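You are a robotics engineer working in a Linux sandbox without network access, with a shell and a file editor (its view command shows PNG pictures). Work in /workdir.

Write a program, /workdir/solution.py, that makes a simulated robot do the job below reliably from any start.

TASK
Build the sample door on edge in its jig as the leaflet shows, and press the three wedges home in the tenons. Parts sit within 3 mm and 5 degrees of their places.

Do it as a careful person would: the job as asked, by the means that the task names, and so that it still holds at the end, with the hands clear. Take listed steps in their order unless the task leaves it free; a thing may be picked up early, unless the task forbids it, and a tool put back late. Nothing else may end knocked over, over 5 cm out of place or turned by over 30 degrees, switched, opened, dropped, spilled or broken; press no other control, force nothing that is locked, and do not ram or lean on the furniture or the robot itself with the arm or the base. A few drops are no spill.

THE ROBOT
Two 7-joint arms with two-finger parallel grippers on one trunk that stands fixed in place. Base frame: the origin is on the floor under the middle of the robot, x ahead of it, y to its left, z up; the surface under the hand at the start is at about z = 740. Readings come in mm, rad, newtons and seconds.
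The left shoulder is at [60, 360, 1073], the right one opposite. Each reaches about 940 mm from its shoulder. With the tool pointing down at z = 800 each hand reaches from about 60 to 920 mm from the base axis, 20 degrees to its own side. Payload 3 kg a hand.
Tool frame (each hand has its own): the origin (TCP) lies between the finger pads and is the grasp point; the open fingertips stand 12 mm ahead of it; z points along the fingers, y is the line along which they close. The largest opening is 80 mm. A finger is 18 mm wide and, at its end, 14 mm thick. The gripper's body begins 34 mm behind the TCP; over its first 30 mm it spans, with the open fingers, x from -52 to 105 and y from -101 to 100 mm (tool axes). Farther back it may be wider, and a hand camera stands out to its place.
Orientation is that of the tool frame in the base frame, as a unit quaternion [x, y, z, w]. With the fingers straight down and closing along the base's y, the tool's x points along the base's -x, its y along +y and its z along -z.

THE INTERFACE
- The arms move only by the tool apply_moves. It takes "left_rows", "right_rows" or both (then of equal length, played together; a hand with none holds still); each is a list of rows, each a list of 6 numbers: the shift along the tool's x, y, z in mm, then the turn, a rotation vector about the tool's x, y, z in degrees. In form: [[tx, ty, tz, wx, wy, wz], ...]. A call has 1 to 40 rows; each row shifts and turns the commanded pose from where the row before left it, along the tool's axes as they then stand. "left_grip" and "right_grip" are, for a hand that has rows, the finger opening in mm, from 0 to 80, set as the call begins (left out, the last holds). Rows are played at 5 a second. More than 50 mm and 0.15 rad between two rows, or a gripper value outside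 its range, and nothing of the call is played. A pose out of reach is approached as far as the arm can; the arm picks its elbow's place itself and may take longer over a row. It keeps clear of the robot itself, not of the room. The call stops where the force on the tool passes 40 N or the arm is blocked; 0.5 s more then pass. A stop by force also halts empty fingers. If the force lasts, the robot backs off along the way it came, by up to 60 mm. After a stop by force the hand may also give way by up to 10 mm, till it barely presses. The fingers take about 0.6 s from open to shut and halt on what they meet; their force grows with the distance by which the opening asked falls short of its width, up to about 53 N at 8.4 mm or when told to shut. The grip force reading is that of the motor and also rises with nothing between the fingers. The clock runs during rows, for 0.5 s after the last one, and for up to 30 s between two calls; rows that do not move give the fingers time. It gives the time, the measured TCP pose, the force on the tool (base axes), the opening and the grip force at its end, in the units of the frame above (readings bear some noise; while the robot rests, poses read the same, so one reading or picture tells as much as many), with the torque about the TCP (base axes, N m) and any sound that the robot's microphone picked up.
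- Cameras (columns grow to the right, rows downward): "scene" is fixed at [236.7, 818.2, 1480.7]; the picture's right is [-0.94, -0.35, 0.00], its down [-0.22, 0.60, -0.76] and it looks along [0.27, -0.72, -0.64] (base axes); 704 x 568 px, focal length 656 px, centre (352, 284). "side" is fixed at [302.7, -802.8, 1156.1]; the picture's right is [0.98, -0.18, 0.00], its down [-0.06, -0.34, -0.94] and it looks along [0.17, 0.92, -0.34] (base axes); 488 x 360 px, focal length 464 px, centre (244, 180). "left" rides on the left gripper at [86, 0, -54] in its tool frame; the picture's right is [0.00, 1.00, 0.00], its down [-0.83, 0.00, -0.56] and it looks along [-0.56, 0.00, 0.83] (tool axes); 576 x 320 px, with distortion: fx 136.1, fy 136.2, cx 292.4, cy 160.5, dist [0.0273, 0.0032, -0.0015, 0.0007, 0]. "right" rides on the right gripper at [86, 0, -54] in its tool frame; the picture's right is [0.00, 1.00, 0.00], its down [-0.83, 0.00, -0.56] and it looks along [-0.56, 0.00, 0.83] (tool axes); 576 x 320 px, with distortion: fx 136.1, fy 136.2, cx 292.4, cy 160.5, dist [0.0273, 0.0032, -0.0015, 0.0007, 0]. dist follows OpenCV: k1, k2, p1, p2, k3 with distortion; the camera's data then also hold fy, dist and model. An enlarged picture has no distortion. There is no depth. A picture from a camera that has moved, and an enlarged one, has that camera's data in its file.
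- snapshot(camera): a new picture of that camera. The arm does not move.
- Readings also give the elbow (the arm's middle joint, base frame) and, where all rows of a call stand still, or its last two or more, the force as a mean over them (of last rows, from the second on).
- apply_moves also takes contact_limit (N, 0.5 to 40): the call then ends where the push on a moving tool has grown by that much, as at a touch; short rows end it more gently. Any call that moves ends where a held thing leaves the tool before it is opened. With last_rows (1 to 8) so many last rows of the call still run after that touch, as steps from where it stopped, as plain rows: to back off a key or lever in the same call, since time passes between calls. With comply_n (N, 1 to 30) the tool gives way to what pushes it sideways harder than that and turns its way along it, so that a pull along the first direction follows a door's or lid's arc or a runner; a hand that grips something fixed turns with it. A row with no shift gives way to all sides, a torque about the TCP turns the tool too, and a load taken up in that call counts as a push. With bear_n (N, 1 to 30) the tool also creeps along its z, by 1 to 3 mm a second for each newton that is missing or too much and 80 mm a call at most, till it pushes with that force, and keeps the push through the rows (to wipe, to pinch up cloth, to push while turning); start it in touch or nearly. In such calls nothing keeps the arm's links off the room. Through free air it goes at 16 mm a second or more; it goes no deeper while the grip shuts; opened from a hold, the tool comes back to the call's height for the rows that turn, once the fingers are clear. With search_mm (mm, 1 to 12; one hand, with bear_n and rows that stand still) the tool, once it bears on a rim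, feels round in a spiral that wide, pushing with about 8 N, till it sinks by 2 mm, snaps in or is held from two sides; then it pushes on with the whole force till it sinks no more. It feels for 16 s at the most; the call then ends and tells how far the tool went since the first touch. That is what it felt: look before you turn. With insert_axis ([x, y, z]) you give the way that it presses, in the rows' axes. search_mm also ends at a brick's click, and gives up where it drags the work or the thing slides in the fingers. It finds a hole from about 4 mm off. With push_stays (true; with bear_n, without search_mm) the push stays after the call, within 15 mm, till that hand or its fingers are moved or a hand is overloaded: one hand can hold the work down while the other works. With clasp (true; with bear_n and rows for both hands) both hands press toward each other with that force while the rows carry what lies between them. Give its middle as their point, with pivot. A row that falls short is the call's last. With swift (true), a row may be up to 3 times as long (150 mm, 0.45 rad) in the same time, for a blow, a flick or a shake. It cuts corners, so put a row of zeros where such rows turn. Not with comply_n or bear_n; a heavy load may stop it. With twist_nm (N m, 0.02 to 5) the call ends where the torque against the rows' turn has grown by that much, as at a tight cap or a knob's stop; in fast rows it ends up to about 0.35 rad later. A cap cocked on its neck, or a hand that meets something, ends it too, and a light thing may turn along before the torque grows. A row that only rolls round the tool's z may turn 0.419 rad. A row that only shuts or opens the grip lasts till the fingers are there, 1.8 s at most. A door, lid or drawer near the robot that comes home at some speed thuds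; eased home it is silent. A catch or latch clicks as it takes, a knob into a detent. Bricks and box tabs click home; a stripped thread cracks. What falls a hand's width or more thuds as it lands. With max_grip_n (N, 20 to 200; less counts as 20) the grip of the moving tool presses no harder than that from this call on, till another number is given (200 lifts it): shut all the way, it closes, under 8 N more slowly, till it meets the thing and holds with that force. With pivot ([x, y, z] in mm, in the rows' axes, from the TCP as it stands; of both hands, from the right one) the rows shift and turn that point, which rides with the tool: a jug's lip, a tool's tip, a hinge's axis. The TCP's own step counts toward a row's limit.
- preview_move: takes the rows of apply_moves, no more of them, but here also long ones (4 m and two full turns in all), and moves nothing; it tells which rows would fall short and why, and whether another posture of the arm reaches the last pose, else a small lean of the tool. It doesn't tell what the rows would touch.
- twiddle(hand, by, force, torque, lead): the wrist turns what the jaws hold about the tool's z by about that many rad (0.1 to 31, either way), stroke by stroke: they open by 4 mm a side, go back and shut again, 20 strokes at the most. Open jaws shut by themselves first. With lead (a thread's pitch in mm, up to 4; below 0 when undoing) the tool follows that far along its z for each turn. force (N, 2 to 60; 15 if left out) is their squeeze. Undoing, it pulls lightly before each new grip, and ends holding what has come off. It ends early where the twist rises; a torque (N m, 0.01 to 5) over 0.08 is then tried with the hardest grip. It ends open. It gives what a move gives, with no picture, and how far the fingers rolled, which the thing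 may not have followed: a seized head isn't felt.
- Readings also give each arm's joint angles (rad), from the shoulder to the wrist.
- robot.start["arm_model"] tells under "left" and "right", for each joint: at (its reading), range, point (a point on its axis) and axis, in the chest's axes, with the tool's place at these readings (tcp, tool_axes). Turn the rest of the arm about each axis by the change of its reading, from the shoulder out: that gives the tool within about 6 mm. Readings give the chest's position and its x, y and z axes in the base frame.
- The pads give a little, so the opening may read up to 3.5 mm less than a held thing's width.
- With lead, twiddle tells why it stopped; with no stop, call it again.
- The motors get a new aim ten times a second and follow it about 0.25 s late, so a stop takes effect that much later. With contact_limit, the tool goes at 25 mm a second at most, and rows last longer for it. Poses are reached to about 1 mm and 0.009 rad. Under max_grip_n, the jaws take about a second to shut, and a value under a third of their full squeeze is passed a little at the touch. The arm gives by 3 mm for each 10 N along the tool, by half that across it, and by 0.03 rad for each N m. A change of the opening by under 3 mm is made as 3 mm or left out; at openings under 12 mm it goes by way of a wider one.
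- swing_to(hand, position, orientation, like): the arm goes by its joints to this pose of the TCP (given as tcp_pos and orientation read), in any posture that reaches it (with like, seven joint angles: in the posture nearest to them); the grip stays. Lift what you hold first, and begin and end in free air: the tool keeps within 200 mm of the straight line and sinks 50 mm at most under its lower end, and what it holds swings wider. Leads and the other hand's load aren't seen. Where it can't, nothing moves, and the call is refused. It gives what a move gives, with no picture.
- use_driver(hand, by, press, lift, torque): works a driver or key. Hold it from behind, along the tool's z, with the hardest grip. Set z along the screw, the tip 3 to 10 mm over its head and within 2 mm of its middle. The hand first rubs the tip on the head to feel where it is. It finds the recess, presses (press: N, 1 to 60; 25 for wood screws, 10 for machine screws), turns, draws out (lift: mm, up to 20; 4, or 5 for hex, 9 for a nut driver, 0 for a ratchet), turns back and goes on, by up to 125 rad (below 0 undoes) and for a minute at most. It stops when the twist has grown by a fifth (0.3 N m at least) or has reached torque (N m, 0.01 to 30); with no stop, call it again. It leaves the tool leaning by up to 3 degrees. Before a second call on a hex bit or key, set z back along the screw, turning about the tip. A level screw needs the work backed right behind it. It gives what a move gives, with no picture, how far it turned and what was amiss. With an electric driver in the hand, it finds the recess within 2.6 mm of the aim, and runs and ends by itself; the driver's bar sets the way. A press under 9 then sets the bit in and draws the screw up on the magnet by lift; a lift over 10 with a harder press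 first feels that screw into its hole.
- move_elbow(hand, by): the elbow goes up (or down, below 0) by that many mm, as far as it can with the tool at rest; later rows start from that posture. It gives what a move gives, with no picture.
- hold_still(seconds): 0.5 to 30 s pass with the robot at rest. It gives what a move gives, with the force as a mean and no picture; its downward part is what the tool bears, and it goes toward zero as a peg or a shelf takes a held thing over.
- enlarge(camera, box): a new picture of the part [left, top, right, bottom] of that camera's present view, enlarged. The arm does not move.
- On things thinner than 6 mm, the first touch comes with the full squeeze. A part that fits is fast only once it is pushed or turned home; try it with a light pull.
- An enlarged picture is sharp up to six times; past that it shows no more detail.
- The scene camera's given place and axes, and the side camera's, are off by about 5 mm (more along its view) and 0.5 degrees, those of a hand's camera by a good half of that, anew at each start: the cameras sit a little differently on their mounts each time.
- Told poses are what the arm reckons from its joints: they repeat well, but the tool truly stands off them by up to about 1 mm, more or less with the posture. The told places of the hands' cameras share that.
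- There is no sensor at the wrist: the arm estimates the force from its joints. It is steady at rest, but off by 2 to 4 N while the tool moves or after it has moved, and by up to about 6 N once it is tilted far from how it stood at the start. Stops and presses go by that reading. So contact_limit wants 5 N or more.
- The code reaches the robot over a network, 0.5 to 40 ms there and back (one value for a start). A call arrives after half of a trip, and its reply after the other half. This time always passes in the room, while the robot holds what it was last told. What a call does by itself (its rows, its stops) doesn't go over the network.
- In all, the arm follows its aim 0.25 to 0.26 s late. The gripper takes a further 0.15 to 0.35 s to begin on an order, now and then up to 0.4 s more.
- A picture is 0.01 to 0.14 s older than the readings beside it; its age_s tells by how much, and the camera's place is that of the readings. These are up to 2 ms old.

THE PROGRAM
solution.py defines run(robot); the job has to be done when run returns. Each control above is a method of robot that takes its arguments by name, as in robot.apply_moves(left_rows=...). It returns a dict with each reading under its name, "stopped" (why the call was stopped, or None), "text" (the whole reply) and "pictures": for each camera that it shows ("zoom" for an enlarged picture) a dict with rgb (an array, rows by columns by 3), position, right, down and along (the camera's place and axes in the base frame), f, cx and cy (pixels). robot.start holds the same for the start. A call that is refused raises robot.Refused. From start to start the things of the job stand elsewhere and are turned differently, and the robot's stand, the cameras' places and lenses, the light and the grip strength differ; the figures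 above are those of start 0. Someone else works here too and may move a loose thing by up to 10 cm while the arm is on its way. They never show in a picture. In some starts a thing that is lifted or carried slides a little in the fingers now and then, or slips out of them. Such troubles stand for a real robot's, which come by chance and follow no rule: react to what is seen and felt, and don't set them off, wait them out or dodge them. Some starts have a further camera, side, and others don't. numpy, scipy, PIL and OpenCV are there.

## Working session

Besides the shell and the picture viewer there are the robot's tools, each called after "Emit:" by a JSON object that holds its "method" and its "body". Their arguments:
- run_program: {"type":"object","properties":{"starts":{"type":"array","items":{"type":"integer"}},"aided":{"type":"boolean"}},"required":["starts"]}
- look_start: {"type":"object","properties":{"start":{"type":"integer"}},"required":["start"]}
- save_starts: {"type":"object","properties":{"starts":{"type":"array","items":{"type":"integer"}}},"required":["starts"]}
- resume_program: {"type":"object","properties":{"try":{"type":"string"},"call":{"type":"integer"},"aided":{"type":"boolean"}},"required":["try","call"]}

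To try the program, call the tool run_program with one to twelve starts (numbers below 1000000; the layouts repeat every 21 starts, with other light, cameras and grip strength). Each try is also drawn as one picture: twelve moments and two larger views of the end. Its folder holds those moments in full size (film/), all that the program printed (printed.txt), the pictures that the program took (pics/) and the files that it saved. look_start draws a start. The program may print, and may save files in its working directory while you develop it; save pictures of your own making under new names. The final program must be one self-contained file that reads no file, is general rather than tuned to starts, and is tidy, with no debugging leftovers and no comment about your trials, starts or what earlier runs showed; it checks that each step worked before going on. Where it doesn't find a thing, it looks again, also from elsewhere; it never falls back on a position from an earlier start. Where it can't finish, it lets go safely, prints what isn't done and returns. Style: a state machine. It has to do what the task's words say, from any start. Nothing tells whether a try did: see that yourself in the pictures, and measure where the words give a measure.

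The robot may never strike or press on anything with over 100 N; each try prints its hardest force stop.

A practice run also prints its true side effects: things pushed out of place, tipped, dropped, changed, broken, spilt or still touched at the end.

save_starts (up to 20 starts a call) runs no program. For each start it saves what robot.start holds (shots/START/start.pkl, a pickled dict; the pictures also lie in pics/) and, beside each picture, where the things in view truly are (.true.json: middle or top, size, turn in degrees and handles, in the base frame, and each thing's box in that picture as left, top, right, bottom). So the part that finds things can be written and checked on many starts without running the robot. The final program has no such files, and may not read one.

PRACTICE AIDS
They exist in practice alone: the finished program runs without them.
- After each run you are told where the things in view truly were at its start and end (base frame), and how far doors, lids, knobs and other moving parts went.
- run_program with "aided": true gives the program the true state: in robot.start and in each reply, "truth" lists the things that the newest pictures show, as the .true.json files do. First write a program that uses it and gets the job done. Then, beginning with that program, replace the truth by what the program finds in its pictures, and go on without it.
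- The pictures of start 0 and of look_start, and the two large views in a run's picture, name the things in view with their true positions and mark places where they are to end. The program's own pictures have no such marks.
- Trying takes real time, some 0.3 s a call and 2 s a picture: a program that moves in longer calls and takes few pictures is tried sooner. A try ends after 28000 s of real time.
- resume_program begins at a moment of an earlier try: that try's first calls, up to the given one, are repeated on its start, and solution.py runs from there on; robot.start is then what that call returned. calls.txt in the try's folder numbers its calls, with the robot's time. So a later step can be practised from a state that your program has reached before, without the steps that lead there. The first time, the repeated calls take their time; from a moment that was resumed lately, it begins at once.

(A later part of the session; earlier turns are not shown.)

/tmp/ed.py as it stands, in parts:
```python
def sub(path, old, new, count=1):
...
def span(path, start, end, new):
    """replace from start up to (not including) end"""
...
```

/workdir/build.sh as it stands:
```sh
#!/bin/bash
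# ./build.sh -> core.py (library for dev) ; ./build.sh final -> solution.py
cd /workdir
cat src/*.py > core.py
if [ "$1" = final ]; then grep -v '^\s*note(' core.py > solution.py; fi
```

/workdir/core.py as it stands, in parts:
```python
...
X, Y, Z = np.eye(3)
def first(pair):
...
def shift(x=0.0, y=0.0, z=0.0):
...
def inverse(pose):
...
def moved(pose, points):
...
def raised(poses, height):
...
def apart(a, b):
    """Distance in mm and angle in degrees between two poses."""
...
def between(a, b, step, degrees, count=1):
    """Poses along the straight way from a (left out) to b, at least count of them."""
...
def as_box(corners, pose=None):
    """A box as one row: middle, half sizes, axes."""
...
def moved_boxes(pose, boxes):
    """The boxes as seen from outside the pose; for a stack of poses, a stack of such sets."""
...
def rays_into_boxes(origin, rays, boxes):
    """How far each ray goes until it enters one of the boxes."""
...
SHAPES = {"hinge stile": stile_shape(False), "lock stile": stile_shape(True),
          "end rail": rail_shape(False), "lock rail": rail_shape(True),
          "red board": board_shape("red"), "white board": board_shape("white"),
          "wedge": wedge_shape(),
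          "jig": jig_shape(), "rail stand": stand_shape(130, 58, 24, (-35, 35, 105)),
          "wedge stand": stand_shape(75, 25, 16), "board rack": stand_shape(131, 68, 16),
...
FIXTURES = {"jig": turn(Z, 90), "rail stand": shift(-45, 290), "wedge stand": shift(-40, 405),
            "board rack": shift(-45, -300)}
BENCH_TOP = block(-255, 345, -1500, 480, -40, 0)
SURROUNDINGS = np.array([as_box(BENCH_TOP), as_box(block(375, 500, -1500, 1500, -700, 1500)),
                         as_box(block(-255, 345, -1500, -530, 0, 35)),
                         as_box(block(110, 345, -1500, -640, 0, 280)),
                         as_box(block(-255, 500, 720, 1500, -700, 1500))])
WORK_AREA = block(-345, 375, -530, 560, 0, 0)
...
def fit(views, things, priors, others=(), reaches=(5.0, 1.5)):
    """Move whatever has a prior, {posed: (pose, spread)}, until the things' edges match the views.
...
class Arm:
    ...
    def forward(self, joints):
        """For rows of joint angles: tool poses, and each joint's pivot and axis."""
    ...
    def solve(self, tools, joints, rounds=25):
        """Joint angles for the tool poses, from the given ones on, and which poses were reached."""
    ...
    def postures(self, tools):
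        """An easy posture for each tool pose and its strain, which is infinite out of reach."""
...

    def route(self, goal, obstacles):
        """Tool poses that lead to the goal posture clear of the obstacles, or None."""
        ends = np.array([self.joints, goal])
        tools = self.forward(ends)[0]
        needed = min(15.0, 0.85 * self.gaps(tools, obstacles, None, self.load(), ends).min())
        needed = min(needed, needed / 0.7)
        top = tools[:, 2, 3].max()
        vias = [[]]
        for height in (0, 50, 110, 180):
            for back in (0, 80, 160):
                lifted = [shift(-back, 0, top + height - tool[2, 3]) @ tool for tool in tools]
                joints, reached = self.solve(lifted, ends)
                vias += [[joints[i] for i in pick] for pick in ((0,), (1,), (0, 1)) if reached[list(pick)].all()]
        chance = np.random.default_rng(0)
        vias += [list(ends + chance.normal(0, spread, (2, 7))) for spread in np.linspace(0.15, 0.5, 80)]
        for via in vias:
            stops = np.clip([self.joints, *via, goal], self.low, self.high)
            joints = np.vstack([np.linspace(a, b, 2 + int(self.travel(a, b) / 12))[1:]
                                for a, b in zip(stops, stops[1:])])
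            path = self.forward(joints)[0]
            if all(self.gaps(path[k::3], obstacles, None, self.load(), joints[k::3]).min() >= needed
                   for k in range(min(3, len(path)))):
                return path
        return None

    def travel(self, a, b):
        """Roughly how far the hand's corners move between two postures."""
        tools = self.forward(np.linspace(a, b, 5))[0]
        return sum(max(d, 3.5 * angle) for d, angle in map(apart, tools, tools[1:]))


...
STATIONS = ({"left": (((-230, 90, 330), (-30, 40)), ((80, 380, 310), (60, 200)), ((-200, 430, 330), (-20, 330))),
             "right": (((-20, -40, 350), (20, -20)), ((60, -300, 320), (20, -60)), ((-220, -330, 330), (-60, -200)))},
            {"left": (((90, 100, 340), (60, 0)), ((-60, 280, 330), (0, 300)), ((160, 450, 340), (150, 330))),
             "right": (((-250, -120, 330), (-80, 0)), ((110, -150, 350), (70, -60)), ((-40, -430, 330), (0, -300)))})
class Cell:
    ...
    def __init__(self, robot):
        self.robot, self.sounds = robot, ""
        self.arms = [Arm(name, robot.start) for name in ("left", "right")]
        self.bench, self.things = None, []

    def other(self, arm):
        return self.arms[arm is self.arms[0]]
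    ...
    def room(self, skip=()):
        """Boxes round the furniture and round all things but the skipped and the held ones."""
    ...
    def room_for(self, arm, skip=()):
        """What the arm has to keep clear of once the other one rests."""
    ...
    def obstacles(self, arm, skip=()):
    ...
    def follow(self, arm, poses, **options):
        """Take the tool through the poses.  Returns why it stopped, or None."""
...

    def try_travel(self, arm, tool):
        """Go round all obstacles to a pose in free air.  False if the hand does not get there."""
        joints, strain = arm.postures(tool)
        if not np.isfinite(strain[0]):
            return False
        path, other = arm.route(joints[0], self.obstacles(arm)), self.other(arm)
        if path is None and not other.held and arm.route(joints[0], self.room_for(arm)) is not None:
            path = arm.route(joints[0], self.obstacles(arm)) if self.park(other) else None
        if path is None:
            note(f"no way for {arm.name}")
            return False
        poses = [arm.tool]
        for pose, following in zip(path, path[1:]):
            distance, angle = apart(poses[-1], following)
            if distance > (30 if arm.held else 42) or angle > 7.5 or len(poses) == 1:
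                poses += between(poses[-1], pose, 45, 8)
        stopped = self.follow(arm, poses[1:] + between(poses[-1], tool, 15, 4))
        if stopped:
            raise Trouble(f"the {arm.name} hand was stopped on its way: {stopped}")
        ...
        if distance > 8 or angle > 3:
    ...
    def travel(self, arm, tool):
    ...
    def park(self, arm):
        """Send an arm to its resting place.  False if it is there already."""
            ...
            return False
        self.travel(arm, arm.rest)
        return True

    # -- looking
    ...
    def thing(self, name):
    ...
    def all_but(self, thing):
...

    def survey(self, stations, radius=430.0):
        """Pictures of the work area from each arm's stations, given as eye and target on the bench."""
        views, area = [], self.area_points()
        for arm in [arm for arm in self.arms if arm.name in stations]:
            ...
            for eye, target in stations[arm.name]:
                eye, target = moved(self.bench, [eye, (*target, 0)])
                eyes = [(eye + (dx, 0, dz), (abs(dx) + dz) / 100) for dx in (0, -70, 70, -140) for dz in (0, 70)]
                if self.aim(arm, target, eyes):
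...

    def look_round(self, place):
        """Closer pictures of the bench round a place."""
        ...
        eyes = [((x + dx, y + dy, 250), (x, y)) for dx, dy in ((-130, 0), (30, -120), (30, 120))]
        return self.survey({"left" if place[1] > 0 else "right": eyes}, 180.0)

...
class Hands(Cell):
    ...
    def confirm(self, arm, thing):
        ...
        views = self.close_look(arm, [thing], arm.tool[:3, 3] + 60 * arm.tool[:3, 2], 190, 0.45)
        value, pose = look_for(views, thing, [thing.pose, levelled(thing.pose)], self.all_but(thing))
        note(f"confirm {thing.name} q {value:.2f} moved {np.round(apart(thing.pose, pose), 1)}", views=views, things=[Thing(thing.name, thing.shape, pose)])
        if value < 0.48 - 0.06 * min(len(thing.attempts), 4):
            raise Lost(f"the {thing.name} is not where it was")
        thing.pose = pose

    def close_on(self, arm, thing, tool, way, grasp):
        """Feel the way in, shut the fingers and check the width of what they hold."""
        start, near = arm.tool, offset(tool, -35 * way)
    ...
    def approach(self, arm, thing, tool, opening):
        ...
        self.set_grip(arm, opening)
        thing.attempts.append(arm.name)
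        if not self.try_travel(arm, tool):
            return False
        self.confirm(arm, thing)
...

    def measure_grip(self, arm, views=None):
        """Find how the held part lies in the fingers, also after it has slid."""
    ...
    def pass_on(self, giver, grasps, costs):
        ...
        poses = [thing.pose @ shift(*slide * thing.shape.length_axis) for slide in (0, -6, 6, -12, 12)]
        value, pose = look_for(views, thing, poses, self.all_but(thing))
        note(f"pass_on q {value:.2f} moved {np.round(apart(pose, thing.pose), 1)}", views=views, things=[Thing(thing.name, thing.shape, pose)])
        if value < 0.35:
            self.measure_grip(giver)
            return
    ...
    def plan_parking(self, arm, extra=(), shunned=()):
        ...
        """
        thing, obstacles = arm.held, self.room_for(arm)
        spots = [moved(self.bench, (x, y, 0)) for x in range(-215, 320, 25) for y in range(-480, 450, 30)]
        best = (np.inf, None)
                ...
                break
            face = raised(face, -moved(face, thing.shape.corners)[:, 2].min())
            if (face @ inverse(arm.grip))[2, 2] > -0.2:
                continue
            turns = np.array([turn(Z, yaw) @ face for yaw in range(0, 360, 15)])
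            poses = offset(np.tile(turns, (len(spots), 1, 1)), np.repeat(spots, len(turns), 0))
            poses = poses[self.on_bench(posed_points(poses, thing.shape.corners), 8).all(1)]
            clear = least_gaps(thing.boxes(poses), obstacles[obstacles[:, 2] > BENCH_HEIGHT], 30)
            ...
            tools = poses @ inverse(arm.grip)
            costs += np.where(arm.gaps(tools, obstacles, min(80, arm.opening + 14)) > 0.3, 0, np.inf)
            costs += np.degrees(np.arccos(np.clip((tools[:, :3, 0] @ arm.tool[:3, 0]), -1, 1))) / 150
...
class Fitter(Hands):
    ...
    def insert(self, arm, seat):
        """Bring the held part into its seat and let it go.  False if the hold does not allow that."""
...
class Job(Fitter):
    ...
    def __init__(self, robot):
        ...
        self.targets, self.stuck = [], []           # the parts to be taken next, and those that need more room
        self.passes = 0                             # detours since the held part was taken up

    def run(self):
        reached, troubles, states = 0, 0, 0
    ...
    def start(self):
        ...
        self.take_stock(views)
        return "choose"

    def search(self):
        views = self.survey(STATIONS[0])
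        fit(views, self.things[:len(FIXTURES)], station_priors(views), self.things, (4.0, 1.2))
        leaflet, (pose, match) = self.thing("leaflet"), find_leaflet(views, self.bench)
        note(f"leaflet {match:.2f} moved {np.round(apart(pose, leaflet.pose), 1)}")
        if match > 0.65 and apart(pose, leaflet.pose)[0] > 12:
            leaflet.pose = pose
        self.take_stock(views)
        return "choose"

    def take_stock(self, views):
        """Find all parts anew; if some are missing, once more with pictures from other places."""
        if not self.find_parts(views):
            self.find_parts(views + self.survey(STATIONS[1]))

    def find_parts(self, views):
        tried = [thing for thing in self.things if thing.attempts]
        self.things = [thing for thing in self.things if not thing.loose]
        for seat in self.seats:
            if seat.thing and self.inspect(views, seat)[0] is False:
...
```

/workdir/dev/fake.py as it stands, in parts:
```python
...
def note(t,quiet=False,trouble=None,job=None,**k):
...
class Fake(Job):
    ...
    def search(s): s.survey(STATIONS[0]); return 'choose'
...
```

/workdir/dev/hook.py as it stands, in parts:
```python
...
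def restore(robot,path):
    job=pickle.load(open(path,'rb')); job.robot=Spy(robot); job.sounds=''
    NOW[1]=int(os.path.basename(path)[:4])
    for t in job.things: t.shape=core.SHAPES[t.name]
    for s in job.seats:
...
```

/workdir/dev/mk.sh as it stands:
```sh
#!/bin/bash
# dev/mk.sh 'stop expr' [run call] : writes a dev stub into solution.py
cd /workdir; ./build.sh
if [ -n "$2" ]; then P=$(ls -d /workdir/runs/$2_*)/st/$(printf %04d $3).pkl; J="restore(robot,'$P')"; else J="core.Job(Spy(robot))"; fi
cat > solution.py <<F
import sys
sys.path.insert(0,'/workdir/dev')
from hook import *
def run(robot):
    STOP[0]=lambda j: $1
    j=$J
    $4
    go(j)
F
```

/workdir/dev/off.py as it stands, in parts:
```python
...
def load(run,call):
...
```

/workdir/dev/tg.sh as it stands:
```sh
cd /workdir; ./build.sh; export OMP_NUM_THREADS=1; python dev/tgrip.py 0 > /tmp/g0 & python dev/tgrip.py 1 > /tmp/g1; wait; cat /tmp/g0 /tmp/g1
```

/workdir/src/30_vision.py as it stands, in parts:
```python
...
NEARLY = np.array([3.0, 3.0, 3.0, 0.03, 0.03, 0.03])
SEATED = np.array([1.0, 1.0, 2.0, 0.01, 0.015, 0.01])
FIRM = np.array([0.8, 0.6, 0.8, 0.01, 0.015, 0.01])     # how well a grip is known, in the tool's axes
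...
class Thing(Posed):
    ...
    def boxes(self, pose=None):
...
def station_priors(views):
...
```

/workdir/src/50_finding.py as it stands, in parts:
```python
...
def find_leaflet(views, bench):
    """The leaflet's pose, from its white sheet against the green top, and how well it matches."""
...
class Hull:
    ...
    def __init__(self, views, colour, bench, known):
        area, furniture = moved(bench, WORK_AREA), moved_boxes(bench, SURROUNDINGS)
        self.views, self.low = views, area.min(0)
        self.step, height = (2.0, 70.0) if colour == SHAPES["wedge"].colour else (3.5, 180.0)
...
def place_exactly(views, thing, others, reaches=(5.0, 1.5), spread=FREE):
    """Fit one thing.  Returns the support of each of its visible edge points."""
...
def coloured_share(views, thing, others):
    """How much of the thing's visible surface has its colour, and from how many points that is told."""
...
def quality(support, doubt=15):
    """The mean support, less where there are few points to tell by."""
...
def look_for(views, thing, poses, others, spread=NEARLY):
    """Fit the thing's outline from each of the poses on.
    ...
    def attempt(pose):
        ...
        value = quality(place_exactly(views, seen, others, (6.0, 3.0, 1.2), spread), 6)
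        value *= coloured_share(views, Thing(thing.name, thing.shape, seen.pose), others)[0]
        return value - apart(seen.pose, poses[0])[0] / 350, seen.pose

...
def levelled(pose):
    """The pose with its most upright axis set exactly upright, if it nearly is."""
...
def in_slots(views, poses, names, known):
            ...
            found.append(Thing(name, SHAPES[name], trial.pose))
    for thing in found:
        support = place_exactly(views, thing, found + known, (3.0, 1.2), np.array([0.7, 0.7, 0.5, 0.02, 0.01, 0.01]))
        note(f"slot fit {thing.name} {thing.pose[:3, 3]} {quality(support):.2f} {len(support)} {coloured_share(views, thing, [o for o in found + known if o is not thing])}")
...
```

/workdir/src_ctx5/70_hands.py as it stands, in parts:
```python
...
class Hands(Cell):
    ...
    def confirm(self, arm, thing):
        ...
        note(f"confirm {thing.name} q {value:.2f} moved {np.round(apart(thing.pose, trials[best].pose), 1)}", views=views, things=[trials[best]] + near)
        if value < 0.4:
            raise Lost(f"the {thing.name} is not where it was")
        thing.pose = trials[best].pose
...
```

```bash
cd /workdir && python - <<'E'
import sys; sys.path.insert(0,'dev')
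from ed import *
span(A,'    def route(self, goal, obstacles):','    def travel(self, a, b):','''    def plain_detours(self, ends):
        """Lists of postures to go by between two postures: none, then higher ones, then random ones."""
        yield []
        tools = self.forward(ends)[0]
        for height, back in itertools.product((0, 50, 110, 180), (0, 80, 160)):
            lifted = [shift(-back, 0, tools[:, 2, 3].max() + height - tool[2, 3]) @ tool for tool in tools]
            joints, reached = self.solve(lifted, ends)
            yield from (joints[pick] for pick in ([0], [1], [0, 1]) if reached[pick].all())
        chance = np.random.default_rng(0)
        yield from (ends + chance.normal(0, spread, (2, 7)) for spread in np.linspace(0.15, 0.5, 80))

    def winding_detours(self, goal, path):
        """Ever longer chains of random postures, for getting out of a corner."""
        chance, chains = np.random.default_rng(0), [[self.joints]]
        for _ in range(600):
            chain = chains[int(len(chains) * chance.random() ** 0.5)]
            step = chain[-1] + 0.1 * (goal - chain[-1]) + chance.normal(0, 0.15, 7)
            if path([chain[-1], step]) is not None:
                chains.append(chain + [step])
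                yield chains[-1][1:]

    def routes(self, goal, obstacles, winding=False):
        """Paths of tool poses that lead to the goal posture clear of the obstacles, the plainest first."""
        ends = np.array([self.joints, goal])
        gaps = self.gaps(self.forward(ends)[0], obstacles, None, self.load(), ends)
        needed = np.clip(0.85 * gaps.min(), 0.3, 15)

        def path(stops):
            stops = np.clip(stops, self.low, self.high)
            joints = np.vstack([np.linspace(a, b, 2 + int(self.travel(a, b) / 12))[1:]
                                for a, b in zip(stops, stops[1:])])
            tools = self.forward(joints)[0]
            least = np.where(np.abs(joints - self.joints).max(1) < 0.08, min(needed, gaps[0]), needed)
            free = all((self.gaps(tools[k::3], obstacles, None, self.load(), joints[k::3]) >= least[k::3]).all()
                       for k in range(min(3, len(tools))))
            return tools if free else None

        if gaps[1] >= needed:
            for via in itertools.chain(self.plain_detours(ends), self.winding_detours(goal, path) if winding else ()):
                if (tools := path([self.joints, *via, goal])) is not None:
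                    yield tools

''')
span(C,'    def try_travel(self, arm, tool):','''        stopped = self.follow(arm, poses[1:] + between(poses[-1], tool, 15, 4))''','''    def way_to(self, arm, tool, joints):
        """Poses that lead round all obstacles to the tool pose and that the arm says it can follow, or None."""
        for path in itertools.islice(arm.routes(joints, self.obstacles(arm), tool is arm.rest), 8):
            poses = [arm.tool]
            for pose, following in zip(path, path[1:]):
                distance, angle = apart(poses[-1], following)
                if distance > (30 if arm.held else 42) or angle > 7.5 or len(poses) == 1:
                    poses += between(poses[-1], pose, 45, 8)
            poses += between(poses[-1], tool, 15, 4)
            rows = self.rows([poses[i] for i in np.linspace(0, len(poses) - 1, min(len(poses), 41)).astype(int)])
            text = self.robot.preview_move(**{arm.name + "_rows": rows})["text"]
            if "every row is in reach" in text:
                return poses[1:]
            note(f"preview {arm.name} {len(poses)} {text[:250]}")
        return None

    def try_travel(self, arm, tool):
        """Go to a pose in free air, sending the other arm away if need be.  False if the hand does not get there."""
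        joints, strain = arm.postures(tool)
        if not np.isfinite(strain[0]):
            return False
        poses, other = self.way_to(arm, tool, joints[0]), self.other(arm)
        if poses is None and not other.held and next(arm.routes(joints[0], self.room_for(arm)), None) is not None:
            poses = self.way_to(arm, tool, joints[0]) if self.park(other) else None
        if poses is None:
            note(f"no way for {arm.name}")
            return False
''')
sub(C,'stopped = self.follow(arm, poses[1:] + between(poses[-1], tool, 15, 4))','stopped = self.follow(arm, poses)')
E
./build.sh; cat > /tmp/r.py <<'E'
import sys; sys.path.insert(0,'/workdir/dev')
from off import *
j=pickle.load(open('/workdir/runs/032_start30/st/1033.pkl','rb'))
for t in j.things: t.shape=SHAPES[t.name]
a=j.arms[1]; ob=j.obstacles(a)
g=a.postures(a.rest)[0][0]; t=time.time()
for p in itertools.islice(a.routes(g,ob,True),8): print(len(p),time.time()-t)
print(time.time()-t)
E
OMP_NUM_THREADS=1 python /tmp/r.py; grep -n "def \|class " dev/fake.py
```

```text
85 0.48734188079833984
91 0.5065438747406006
96 0.51596999168396
100 0.5250048637390137
96 0.5367088317871094
106 0.5457992553710938
111 0.5551571846008301
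118 0.5648138523101807
0.5648422241210938
10:def note(t,quiet=False,trouble=None,job=None,**k):
21:class Robot:
22:    class Refused(Exception): pass
23:    def __init__(s,start): s.start=start; s.calls=0; s.width=None; s.t=0
24:    def reply(s,stopped=None):
30:    def move_elbow(s,hand,by):
32:    def apply_moves(s,**k):
49:class Fake(Job):
50:    def shoot(s,*a,**k): return [None]
51:    def arm_error(s,*a): return np.eye(4)
52:    def start(s): return 'choose'
53:    def search(s): s.survey(STATIONS[0]); return 'choose'
54:    def close_on(s,arm,thing,tool,way,grasp):
56:    def identify(s,h):
58:    def scatter(s,thing,at,spread):
66:    def deliver(s):
70:    def set_down(s,arm,tool):
```

```bash
cd /workdir && python - <<'E'
import sys; sys.path.insert(0,'dev')
from ed import *
sub(C,'''        if poses is None and not other.held and next(arm.routes(joints[0], self.room_for(arm)), None) is not None:
''','''        if (poses is None and tool is not arm.rest and not other.held
                and next(arm.routes(joints[0], self.room_for(arm)), None) is not None):
''')
sub(C,'''        self.travel(arm, arm.rest)
        return True
''','''        if not self.try_travel(arm, arm.rest):
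            self.try_travel(self.other(arm), self.other(arm).rest)
            self.travel(arm, arm.rest)
        return True
''')
sub('/workdir/dev/fake.py','    def move_elbow(s,hand,by):','''    def preview_move(s,**k): return {'text':'every row is in reach'}
    def move_elbow(s,hand,by):''')
# slots
span(F,'''    for thing in found:
        support = place_exactly(views, thing, found + known''',None,'''    spread = np.array([0.7, 0.7, 0.5, 0.02, 0.01, 0.01])
    values = [quality(place_exactly(views, thing, found + known, (3.0, 1.2), spread)) for thing in found]
    note(f"slot fits {np.round(values, 2)}")
    return [thing for thing, value in zip(found, values) if value > 0.2]
''')
# look_for without colour
sub(F,'''        value *= coloured_share(views, Thing(thing.name, thing.shape, seen.pose), others)[0]
''','''        if thing.shape.colour:
            value *= coloured_share(views, Thing(thing.name, thing.shape, seen.pose), others)[0]
''')
sub(H,'''        value, pose = look_for(views, thing, poses, self.all_but(thing))
        note(f"pass_on''','''        value, pose = look_for(views, Thing(thing.name, thing.shape.outline), poses, self.all_but(thing))
        note(f"pass_on''')
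sub(H,"        if value < 0.35:\n            self.measure_grip(giver)","        if value < 0.4:\n            self.measure_grip(giver)")
# confirm: flat on support
sub(V,'SEATED = ','LYING = np.array([3.0, 0.2, 3.0, 0.003, 0.03, 0.003])\nSEATED = ')
sub(H,'''        value, pose = look_for(views, thing, [thing.pose, levelled(thing.pose)], self.all_but(thing))
''','''        value, pose = look_for(views, thing, [thing.pose, levelled(thing.pose)], self.all_but(thing))
        flat = levelled(pose)
        gap = rays_into_boxes(flat[:3, 3], -Z[None], self.room([thing]))[0] - thing.shape.high[1]
        if thing.shape.colour != "wood" and abs(flat[2, 1]) > 0.999 and abs(gap) < 5:    # a thin part on its face
            flat_value, flat = look_for(views, thing, [raised(flat, -gap)], self.all_but(thing), LYING)
            note(f"flat {flat_value:.2f} against {value:.2f} gap {gap:.1f}")
            pose = flat if flat_value > value - 0.15 else pose
''')
sub(H,'''        thing.attempts.append(arm.name)
''','''        thing.attempts.append(arm.name)
        self.latest = thing
''')
sub(C,'''        self.bench, self.things = None, []
''','''        self.bench, self.things = None, []
        self.latest = None      # the part that a hand last went for
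''')
# parking with a small drop
sub(H,'''            face = raised(face, -moved(face, thing.shape.corners)[:, 2].min())
            if (face @ inverse(arm.grip))[2, 2] > -0.2:
                continue
''','''            face = raised(face, -moved(face, thing.shape.corners)[:, 2].min())
            fall = max(0, 1 - arm.gaps(face @ inverse(arm.grip), as_box(BENCH_TOP)[None], opening)[0])
            if (face @ inverse(arm.grip))[2, 2] > -0.2 or fall > 10:
                continue
            face, penalty = raised(face, fall), penalty + fall
''')
sub(H,'''        thing, obstacles = arm.held, self.room_for(arm)
        spots''','''        thing, obstacles, opening = arm.held, self.room_for(arm), min(80, arm.opening + 14)
        spots''')
sub(H,'arm.gaps(tools, obstacles, min(80, arm.opening + 14)) > 0.3','arm.gaps(tools, obstacles, opening) > 0.3')
# searching
span(J,'    def search(self):','    def find_parts(self, views):','''    def search(self):
        views = self.survey(STATIONS[0])
        leaflet, (pose, match) = self.thing("leaflet"), find_leaflet(views, self.bench)
        note(f"leaflet {match:.2f} moved {np.round(apart(pose, leaflet.pose), 1)}")
        if match > 0.65 and apart(pose, leaflet.pose)[0] > 12:
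            leaflet.pose = pose
        self.searches += 1
        self.take_stock(views)
        return "choose"

    def take_stock(self, views):
        """Find all parts anew.  If some are missing, or the last search did not help, look from more places."""
        if self.searches > 1 or not self.find_parts(views):
            scatter = 25.0 * min(max(self.searches - 1, 0), 3)
            views = views + self.survey(STATIONS[1], scatter=scatter)
            self.find_parts(views + (self.look_round(self.latest.pose[:3, 3], scatter) if self.latest else []))

''')
sub(J,'''        self.things = [thing for thing in self.things if not thing.loose]
''','''        fit(views, self.things[:len(FIXTURES)], station_priors(views), self.things, (4.0, 1.2))
        self.things = [thing for thing in self.things if not thing.loose]
''')
sub(J,'''        self.passes = 0                             # detours since the held part was taken up
''','''        self.passes = 0                             # detours since the held part was taken up
        self.searches = 0                           # since a part was last taken up
''')
sub(J,'''            return "choose"
        return "deliver" if self.open else "put_aside"
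''','''            return "choose"
        self.searches = 0
        return "deliver" if self.open else "put_aside"
''')
sub(C,'''    def survey(self, stations, radius=430.0):
        """Pictures of the work area from each arm's stations, given as eye and target on the bench."""
''','''    def survey(self, stations, radius=430.0, scatter=0.0):
        """Pictures of the work area from near each arm's stations, given as eye and target on the bench."""
''')
sub(C,'''                eye, target = moved(self.bench, [eye, (*target, 0)])
''','''                eye, target = moved(self.bench, [eye, (*target, 0)]) + self.chance.normal(0, scatter, 3) * (1, 1, 0)
''')
sub(C,'''    def look_round(self, place):''','''    def look_round(self, place, scatter):''')
sub(C,'eyes}, 180.0)','eyes}, 180.0, scatter)')
sub(C,'''self.robot, self.sounds = robot, ""''','''self.robot, self.sounds, self.chance = robot, "", np.random.default_rng(0)''')
sub('/workdir/dev/hook.py',"job.sounds=''\n","job.sounds=''\n    for k,v in dict(latest=None,searches=0,chance=np.random.default_rng(0)).items(): job.__dict__.setdefault(k,v)\n")
E
./build.sh; export OMP_NUM_THREADS=1; (python dev/tfind.py sc31 A AB0 | grep -v "slot [rw]"; python dev/tfind.py lb30a A0 AB0| grep -v "slot [rw]") > /tmp/o1 & python dev/fake.py 0 13 > /tmp/o2 2>&1; wait; cat /tmp/o1; tail -20 /tmp/o2 | cut -c1-300
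```

```text
===== sc31 A 24
   slot fits [0.55 0.56 0.48 0.09]
   slot fits [0.64]
   found lock stile 0.81 [ 345.95 -109.93  757.84] [-0.   -0.01  1.  ]
   found red board 0.56 [ 489.94 -370.01  777.84] [ 0.01  0.   -1.  ]
   found white board 0.46 [ 431.33 -146.88  745.02] [-0.01 -1.   -0.01]
   found wedge 0.64 [394.14  32.4  744.36] [-0.99  0.01  0.15]
   found wedge 0.41 [639.03  57.6  797.22] [ 0.92 -0.4  -0.06]
   missing []
[('red board', [350.0, -380.0, 767.0]), ('red board', [394.0, -381.0, 767.0]), ('white board', [438.0, -381.0, 766.0]), ('wedge', [419.0, 325.0, 763.0]), ('red board', [490.0, -370.0, 778.0]), ('white board', [431.0, -147.0, 745.0]), ('wedge', [394.0, 32.0, 744.0]), ('wedge', [639.0, 58.0, 797.0])] 15
===== sc31 AB0 60
   slot fits [0.57 0.57 0.47 0.1 ]
   slot fits [0.7]
   found lock stile 0.80 [ 346.01 -110.03  757.8 ] [0. 0. 1.]
   found red board 0.58 [ 490.   -370.01  778.01] [ 0.01  0.   -1.  ]
   found white board 0.49 [ 431.44 -146.8   744.91] [ 0.01 -1.    0.02]
   found wedge 0.69 [481.29 329.46 760.79] [-0.01 -1.   -0.01]
   found wedge 0.66 [394.15  32.38 744.36] [ 0.99 -0.01  0.15]
   missing []
[('red board', [350.0, -381.0, 767.0]), ('red board', [394.0, -381.0, 767.0]), ('white board', [437.0, -381.0, 767.0]), ('wedge', [419.0, 325.0, 763.0]), ('red board', [490.0, -370.0, 778.0]), ('white board', [431.0, -147.0, 745.0]), ('wedge', [481.0, 329.0, 761.0]), ('wedge', [394.0, 32.0, 744.0])] 26
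===== lb30a A0 36
   slot fits [0.52 0.46 0.47 0.04]
   slot fits [0.59 0.64 0.66]
   found lock stile 0.68 [296.93 -84.06 758.09] [ 0. -0.  1.]
   found white board 0.51 [ 557.82 -310.42  760.89] [-0.   -1.    0.01]
   missing []
[('red board', [350.0, -330.0, 767.0]), ('red board', [394.0, -330.0, 767.0]), ('white board', [438.0, -331.0, 767.0]), ('wedge', [418.0, 376.0, 763.0]), ('wedge', [466.0, 376.0, 763.0]), ('wedge', [514.0, 376.0, 763.0]), ('white board', [558.0, -310.0, 761.0])] 9
===== lb30a AB0 60
   slot fits [0.52 0.46 0.47 0.04]
   slot fits [0.64 0.67 0.68]
   found lock stile 0.70 [296.98 -84.06 758.03] [-0.  0.  1.]
   found white board 0.52 [ 557.8  -310.31  760.8 ] [ 0.   -1.    0.01]
   missing []
[('red board', [350.0, -330.0, 767.0]), ('red board', [394.0, -330.0, 767.0]), ('white board', [438.0, -331.0, 767.0]), ('wedge', [418.0, 376.0, 763.0]), ('wedge', [466.0, 376.0, 763.0]), ('wedge', [514.0, 376.0, 763.0]), ('white board', [558.0, -310.0, 761.0])] 14
0 FAIL end rail calls 276 cpu 45 drops 0 {'slide': 1, 'put_aside': 7, 'search': 6, 'recover': 0} passes 35 worst 0.9 []
13 FAIL end rail calls 284 cpu 50 drops 0 {'slide': 1, 'put_aside': 8, 'search': 6, 'recover': 0} passes 35 worst 2.5 []
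```

```bash
cd /workdir && sed -n 1,100p dev/fake.py | grep -n "look_for\|in_fingers"; python - <<'E'
import sys; sys.path.insert(0,'dev')
from ed import *
sub(F,'''        area, furniture = moved(bench, WORK_AREA), moved_boxes(bench, SURROUNDINGS)
''','''        area = moved(bench, WORK_AREA)
        furniture = np.vstack([moved_boxes(bench, SURROUNDINGS)] + [each.boxes() for each in known if each.name == "leaflet"])
''')
sub(H,'Thing(thing.name, thing.shape.outline), poses','Thing(thing.name, thing.shape.outline, thing.pose), poses')
E
./build.sh; export OMP_NUM_THREADS=1; (python dev/tfind.py sc31 A | grep -v "slot [rw]"; python dev/fake.py 3 4 ) > /tmp/o1 & python dev/fake.py 0 13 > /tmp/o2 2>&1; wait; cat /tmp/o1; tail -20 /tmp/o2 | cut -c1-300
```

```text
16:core.look_for=lambda views,thing,poses,*a,**k:(0.8 if poses[0][2,3]<(thing.pose[2,3]+2) else 0.1,poses[0])
17:core.in_fingers=lambda views,thing,*a:(0.8,thing.pose)
===== sc31 A 24
   slot fits [0.55 0.56 0.48 0.09]
   slot fits [0.64]
   found lock stile 0.81 [ 345.95 -109.93  757.84] [-0.   -0.01  1.  ]
   found red board 0.56 [ 489.94 -370.01  777.84] [ 0.01  0.   -1.  ]
   found white board 0.46 [ 431.33 -146.88  745.02] [-0.01 -1.   -0.01]
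   found wedge 0.64 [394.15  32.42 744.36] [-0.99  0.01  0.15]
   found wedge 0.47 [481.37 329.42 760.8 ] [-0.01 -1.   -0.01]
   missing []
[('red board', [350.0, -380.0, 767.0]), ('red board', [394.0, -381.0, 767.0]), ('white board', [438.0, -381.0, 766.0]), ('wedge', [419.0, 325.0, 763.0]), ('red board', [490.0, -370.0, 778.0]), ('white board', [431.0, -147.0, 745.0]), ('wedge', [394.0, 32.0, 744.0]), ('wedge', [481.0, 329.0, 761.0])] 12
3 OK calls 247 cpu 55 drops 0 {'slide': 1, 'put_aside': 1, 'search': 0, 'recover': 0} passes 3 worst 2.9 []
4 OK calls 262 cpu 62 drops 0 {'slide': 0, 'put_aside': 3, 'search': 0, 'recover': 0} passes 3 worst 2.0 []
0 OK calls 235 cpu 52 drops 0 {'slide': 1, 'put_aside': 0, 'search': 0, 'recover': 0} passes 3 worst 2.3 []
13 OK calls 247 cpu 60 drops 0 {'slide': 1, 'put_aside': 1, 'search': 0, 'recover': 0} passes 3 worst 2.5 []
```

```bash
cd /workdir
rm -rf src_ctx9; cp -r src src_ctx9; dev/mk.sh False; cat solution.py
```

```text
import sys
sys.path.insert(0,'/workdir/dev')
from hook import *
def run(robot):
    STOP[0]=lambda j: False
    j=core.Job(Spy(robot))
    
    go(j)
```

Emit:
{"method": "run_program", "body": {"starts": [29,32,35,36]}}

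```text
start 29: the program ran to its end; ended at 898 s after 586 calls; force stops 0; side effects: none; picture: runs/035_start29/film.png
truly, at the start (base frame, mm): hinge stile middle [348.0, 9.0, 758.0], turned 85.0 degrees; lock stile middle [291.0, -30.0, 758.0], turned -90.0 degrees; end rail middle [319.0, 113.0, 758.0], turned -124.0 degrees; lock rail middle [432.0, -94.0, 784.0], turned -52.0 degrees; end rail middle [233.0, 368.0, 758.0], turned 171.0 degrees; red door board middle [301.0, -330.0, 767.0], turned -90.0 degrees; red door board middle [433.0, -330.0, 767.0], turned -90.0 degrees; white door board middle [389.0, -330.0, 767.0], turned -90.0 degrees; white door board middle [521.0, -330.0, 767.0], turned -90.0 degrees; red door board middle [345.0, -330.0, 767.0], turned -90.0 degrees; red door board middle [477.0, -330.0, 767.0], turned -90.0 degrees; tenon wedge middle [368.0, 375.0, 763.0], turned -90.0 degrees; tenon wedge middle [416.0, 375.0, 763.0], turned -90.0 degrees; tenon wedge middle [464.0, 375.0, 763.0], turned -90.0 degrees; leaflet middle [690.0, -30.0, 873.0], turned -90.0 degrees; mitred side middle [421.0, -583.0, 751.0], turned 0.0 degrees
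truly, at the end (base frame, mm): hinge stile middle [456.0, -30.0, 766.0], turned 90.0 degrees; lock stile middle [456.0, -30.0, 922.0], turned -90.0 degrees; end rail middle [457.0, -162.0, 853.0], turned 90.0 degrees; lock rail middle [456.0, -30.0, 853.0], turned 90.0 degrees; end rail middle [456.0, 102.0, 853.0], turned -90.0 degrees; red door board middle [457.0, -96.0, 887.0], turned -90.0 degrees; red door board middle [456.0, 36.0, 887.0], turned -90.0 degrees; white door board middle [456.0, 36.0, 843.0], turned -90.0 degrees; white door board middle [456.0, -96.0, 843.0], turned -90.0 degrees; red door board middle [456.0, 36.0, 800.0], turned -90.0 degrees; red door board middle [456.0, -96.0, 800.0], turned -90.0 degrees; tenon wedge middle [457.0, -162.0, 943.0], turned -89.0 degrees; tenon wedge middle [456.0, -30.0, 943.0], turned -89.0 degrees; tenon wedge middle [456.0, 102.0, 943.0], turned -90.0 degrees; mitred side middle [421.0, -583.0, 751.0], turned 0.0 degrees; mitred side middle [421.0, -647.0, 751.0], turned -180.0 degrees
The door is built and wedged.

start 32: the program ran to its end; ended at 1967 s after 1712 calls; force stops 84, the hardest at 64 N; side effects: none; picture: runs/035_start32/film.png
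truly, at the start (base frame, mm): hinge stile middle [573.0, 69.0, 758.0], turned -93.0 degrees; lock stile middle [424.0, 41.0, 758.0], turned 94.0 degrees; end rail middle [665.0, 449.0, 751.0], turned 160.0 degrees; lock rail middle [291.0, 412.0, 751.0], turned 164.0 degrees; end rail middle [305.0, 169.0, 751.0], turned -5.0 degrees; red door board middle [351.0, -230.0, 767.0], turned -90.0 degrees; red door board middle [483.0, -230.0, 767.0], turned -90.0 degrees; white door board middle [439.0, -230.0, 767.0], turned -90.0 degrees; white door board middle [571.0, -230.0, 767.0], turned -90.0 degrees; red door board middle [395.0, -230.0, 767.0], turned -90.0 degrees; red door board middle [527.0, -230.0, 767.0], turned -90.0 degrees; tenon wedge middle [418.0, 475.0, 763.0], turned -90.0 degrees; tenon wedge middle [466.0, 475.0, 763.0], turned -90.0 degrees; tenon wedge middle [514.0, 475.0, 763.0], turned -90.0 degrees; leaflet middle [721.0, 124.0, 873.0], turned -90.0 degrees
truly, at the end (base frame, mm): hinge stile middle [716.0, -260.0, 751.0], turned -135.0 degrees; lock stile middle [506.0, 124.0, 777.0], turned 90.0 degrees; end rail middle [506.0, -61.0, 836.0], turned 90.0 degrees; lock rail middle [290.0, -50.0, 751.0], turned 0.0 degrees; end rail middle [390.0, 166.0, 758.0], turned 75.0 degrees; red door board middle [351.0, -230.0, 767.0], turned -90.0 degrees; red door board middle [483.0, -230.0, 767.0], turned -90.0 degrees; white door board middle [439.0, -230.0, 767.0], turned -90.0 degrees; white door board middle [571.0, -230.0, 767.0], turned -90.0 degrees; red door board middle [395.0, -230.0, 767.0], turned -90.0 degrees; red door board middle [527.0, -230.0, 767.0], turned -90.0 degrees; tenon wedge middle [418.0, 475.0, 763.0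], turned -90.0 degrees; tenon wedge middle [466.0, 475.0, 763.0], turned -90.0 degrees; tenon wedge middle [514.0, 475.0, 763.0], turned -90.0 degrees; mitred side middle [471.0, -483.0, 751.0], turned 0.0 degrees; mitred side middle [471.0, -547.0, 751.0], turned 180.0 degrees
Trouble in state put_aside: the lock stile has left the fingers
Trouble in state fetch: the hinge stile has left the fingers
Trouble in state make_room: the lock stile cannot be grasped
Trouble in state fit_in: the hinge stile does not go in
Trouble in state check: the hinge stile does not sit in its place
Trouble in state check: the hinge stile does not sit in its place
Trouble in state fit_in: the end rail does not go in
Trouble in state fit_in: the end rail does not go in
Trouble in state fit_in: the end rail does not go in
Trouble in state fit_in: the end rail does not go in
Trouble in state fit_in: the end rail does not go in
Trouble in state fit_in: the end rail does not go in
Trouble in state fit_in: the end rail does not go in
Trouble in state fit_in: the end rail does not go in
Trouble in state fit_in: the end rail does not go in
Trouble in state fit_in: the end rail does not go in
Trouble in state fit_in: the end rail does not go in
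Trouble in state fit_in: the end rail does not go in
Not done: lock rail, end rail, red board, red board, white board, white board, red board, red board, lock stile, wedge, wedge, wedge

start 35: the program ran to its end; ended at 954 s after 651 calls; force stops 0; side effects: none; picture: runs/035_start35/film.png
truly, at the start (base frame, mm): hinge stile middle [356.0, 5.0, 758.0], turned -91.0 degrees; lock stile middle [298.0, -43.0, 758.0], turned -94.0 degrees; end rail middle [394.0, -2.0, 779.0], turned -96.0 degrees; lock rail middle [534.0, 60.0, 765.0], turned -13.0 degrees; end rail middle [545.0, -50.0, 751.0], turned -1.0 degrees; red door board middle [301.0, -330.0, 767.0], turned -90.0 degrees; red door board middle [433.0, -330.0, 767.0], turned -90.0 degrees; white door board middle [389.0, -330.0, 767.0], turned -90.0 degrees; white door board middle [521.0, -330.0, 767.0], turned -90.0 degrees; red door board middle [345.0, -330.0, 767.0], turned -90.0 degrees; red door board middle [477.0, -330.0, 767.0], turned -90.0 degrees; tenon wedge middle [368.0, 375.0, 763.0], turned -90.0 degrees; tenon wedge middle [416.0, 375.0, 763.0], turned -90.0 degrees; tenon wedge middle [464.0, 375.0, 763.0], turned -90.0 degrees; leaflet middle [687.0, 13.0, 873.0], turned -91.0 degrees; mitred side middle [421.0, -583.0, 751.0], turned 0.0 degrees
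truly, at the end (base frame, mm): hinge stile middle [456.0, -30.0, 766.0], turned -90.0 degrees; lock stile middle [456.0, -31.0, 922.0], turned -90.0 degrees; end rail middle [456.0, 101.0, 853.0], turned -90.0 degrees; lock rail middle [456.0, -31.0, 853.0], turned 90.0 degrees; end rail middle [456.0, -163.0, 853.0], turned 90.0 degrees; red door board middle [456.0, -97.0, 887.0], turned -90.0 degrees; red door board middle [456.0, 36.0, 887.0], turned -90.0 degrees; white door board middle [456.0, 35.0, 843.0], turned -90.0 degrees; white door board middle [456.0, -97.0, 843.0], turned -90.0 degrees; red door board middle [456.0, 35.0, 800.0], turned -90.0 degrees; red door board middle [456.0, -97.0, 800.0], turned -90.0 degrees; tenon wedge middle [456.0, -163.0, 943.0], turned -90.0 degrees; tenon wedge middle [456.0, -31.0, 943.0], turned -90.0 degrees; tenon wedge middle [456.0, 101.0, 943.0], turned 90.0 degrees; mitred side middle [421.0, -583.0, 751.0], turned 0.0 degrees; mitred side middle [421.0, -647.0, 751.0], turned 180.0 degrees
The door is built and wedged.

start 36: the program ran to its end; ended at 1000 s after 749 calls; force stops 0; side effects: none; picture: runs/035_start36/film.png
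truly, at the start (base frame, mm): hinge stile middle [521.0, -6.0, 758.0], turned -96.0 degrees; lock stile middle [404.0, 52.0, 758.0], turned -80.0 degrees; end rail middle [699.0, -65.0, 751.0], turned -172.0 degrees; lock rail middle [453.0, 164.0, 767.0], turned -81.0 degrees; end rail middle [679.0, 146.0, 751.0], turned 9.0 degrees; red door board middle [451.0, -280.0, 767.0], turned -90.0 degrees; red door board middle [583.0, -280.0, 767.0], turned -90.0 degrees; white door board middle [539.0, -280.0, 767.0], turned -90.0 degrees; white door board middle [671.0, -280.0, 767.0], turned -90.0 degrees; red door board middle [495.0, -280.0, 767.0], turned -90.0 degrees; red door board middle [627.0, -280.0, 767.0], turned -90.0 degrees; tenon wedge middle [518.0, 425.0, 763.0], turned -90.0 degrees; tenon wedge middle [566.0, 425.0, 763.0], turned -90.0 degrees; tenon wedge middle [614.0, 425.0, 763.0], turned -90.0 degrees; leaflet middle [826.0, 109.0, 873.0], turned -88.0 degrees
truly, at the end (base frame, mm): hinge stile middle [606.0, 20.0, 766.0], turned -90.0 degrees; lock stile middle [606.0, 20.0, 922.0], turned -90.0 degrees; end rail middle [607.0, -112.0, 853.0], turned 90.0 degrees; lock rail middle [606.0, 20.0, 853.0], turned -90.0 degrees; end rail middle [606.0, 152.0, 853.0], turned -90.0 degrees; red door board middle [606.0, 86.0, 887.0], turned -90.0 degrees; red door board middle [606.0, -46.0, 800.0], turned -90.0 degrees; white door board middle [606.0, 86.0, 843.0], turned -90.0 degrees; white door board middle [606.0, -46.0, 843.0], turned -90.0 degrees; red door board middle [606.0, -46.0, 887.0], turned -90.0 degrees; red door board middle [606.0, 86.0, 800.0], turned -90.0 degrees; tenon wedge middle [607.0, -112.0, 943.0], turned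 -90.0 degrees; tenon wedge middle [606.0, 20.0, 943.0], turned -89.0 degrees; tenon wedge middle [606.0, 152.0, 943.0], turned -89.0 degrees
Trouble in state fetch: the white board has left the fingers
Trouble in state fetch: the white board has left the fingers
The door is built and wedged.
```

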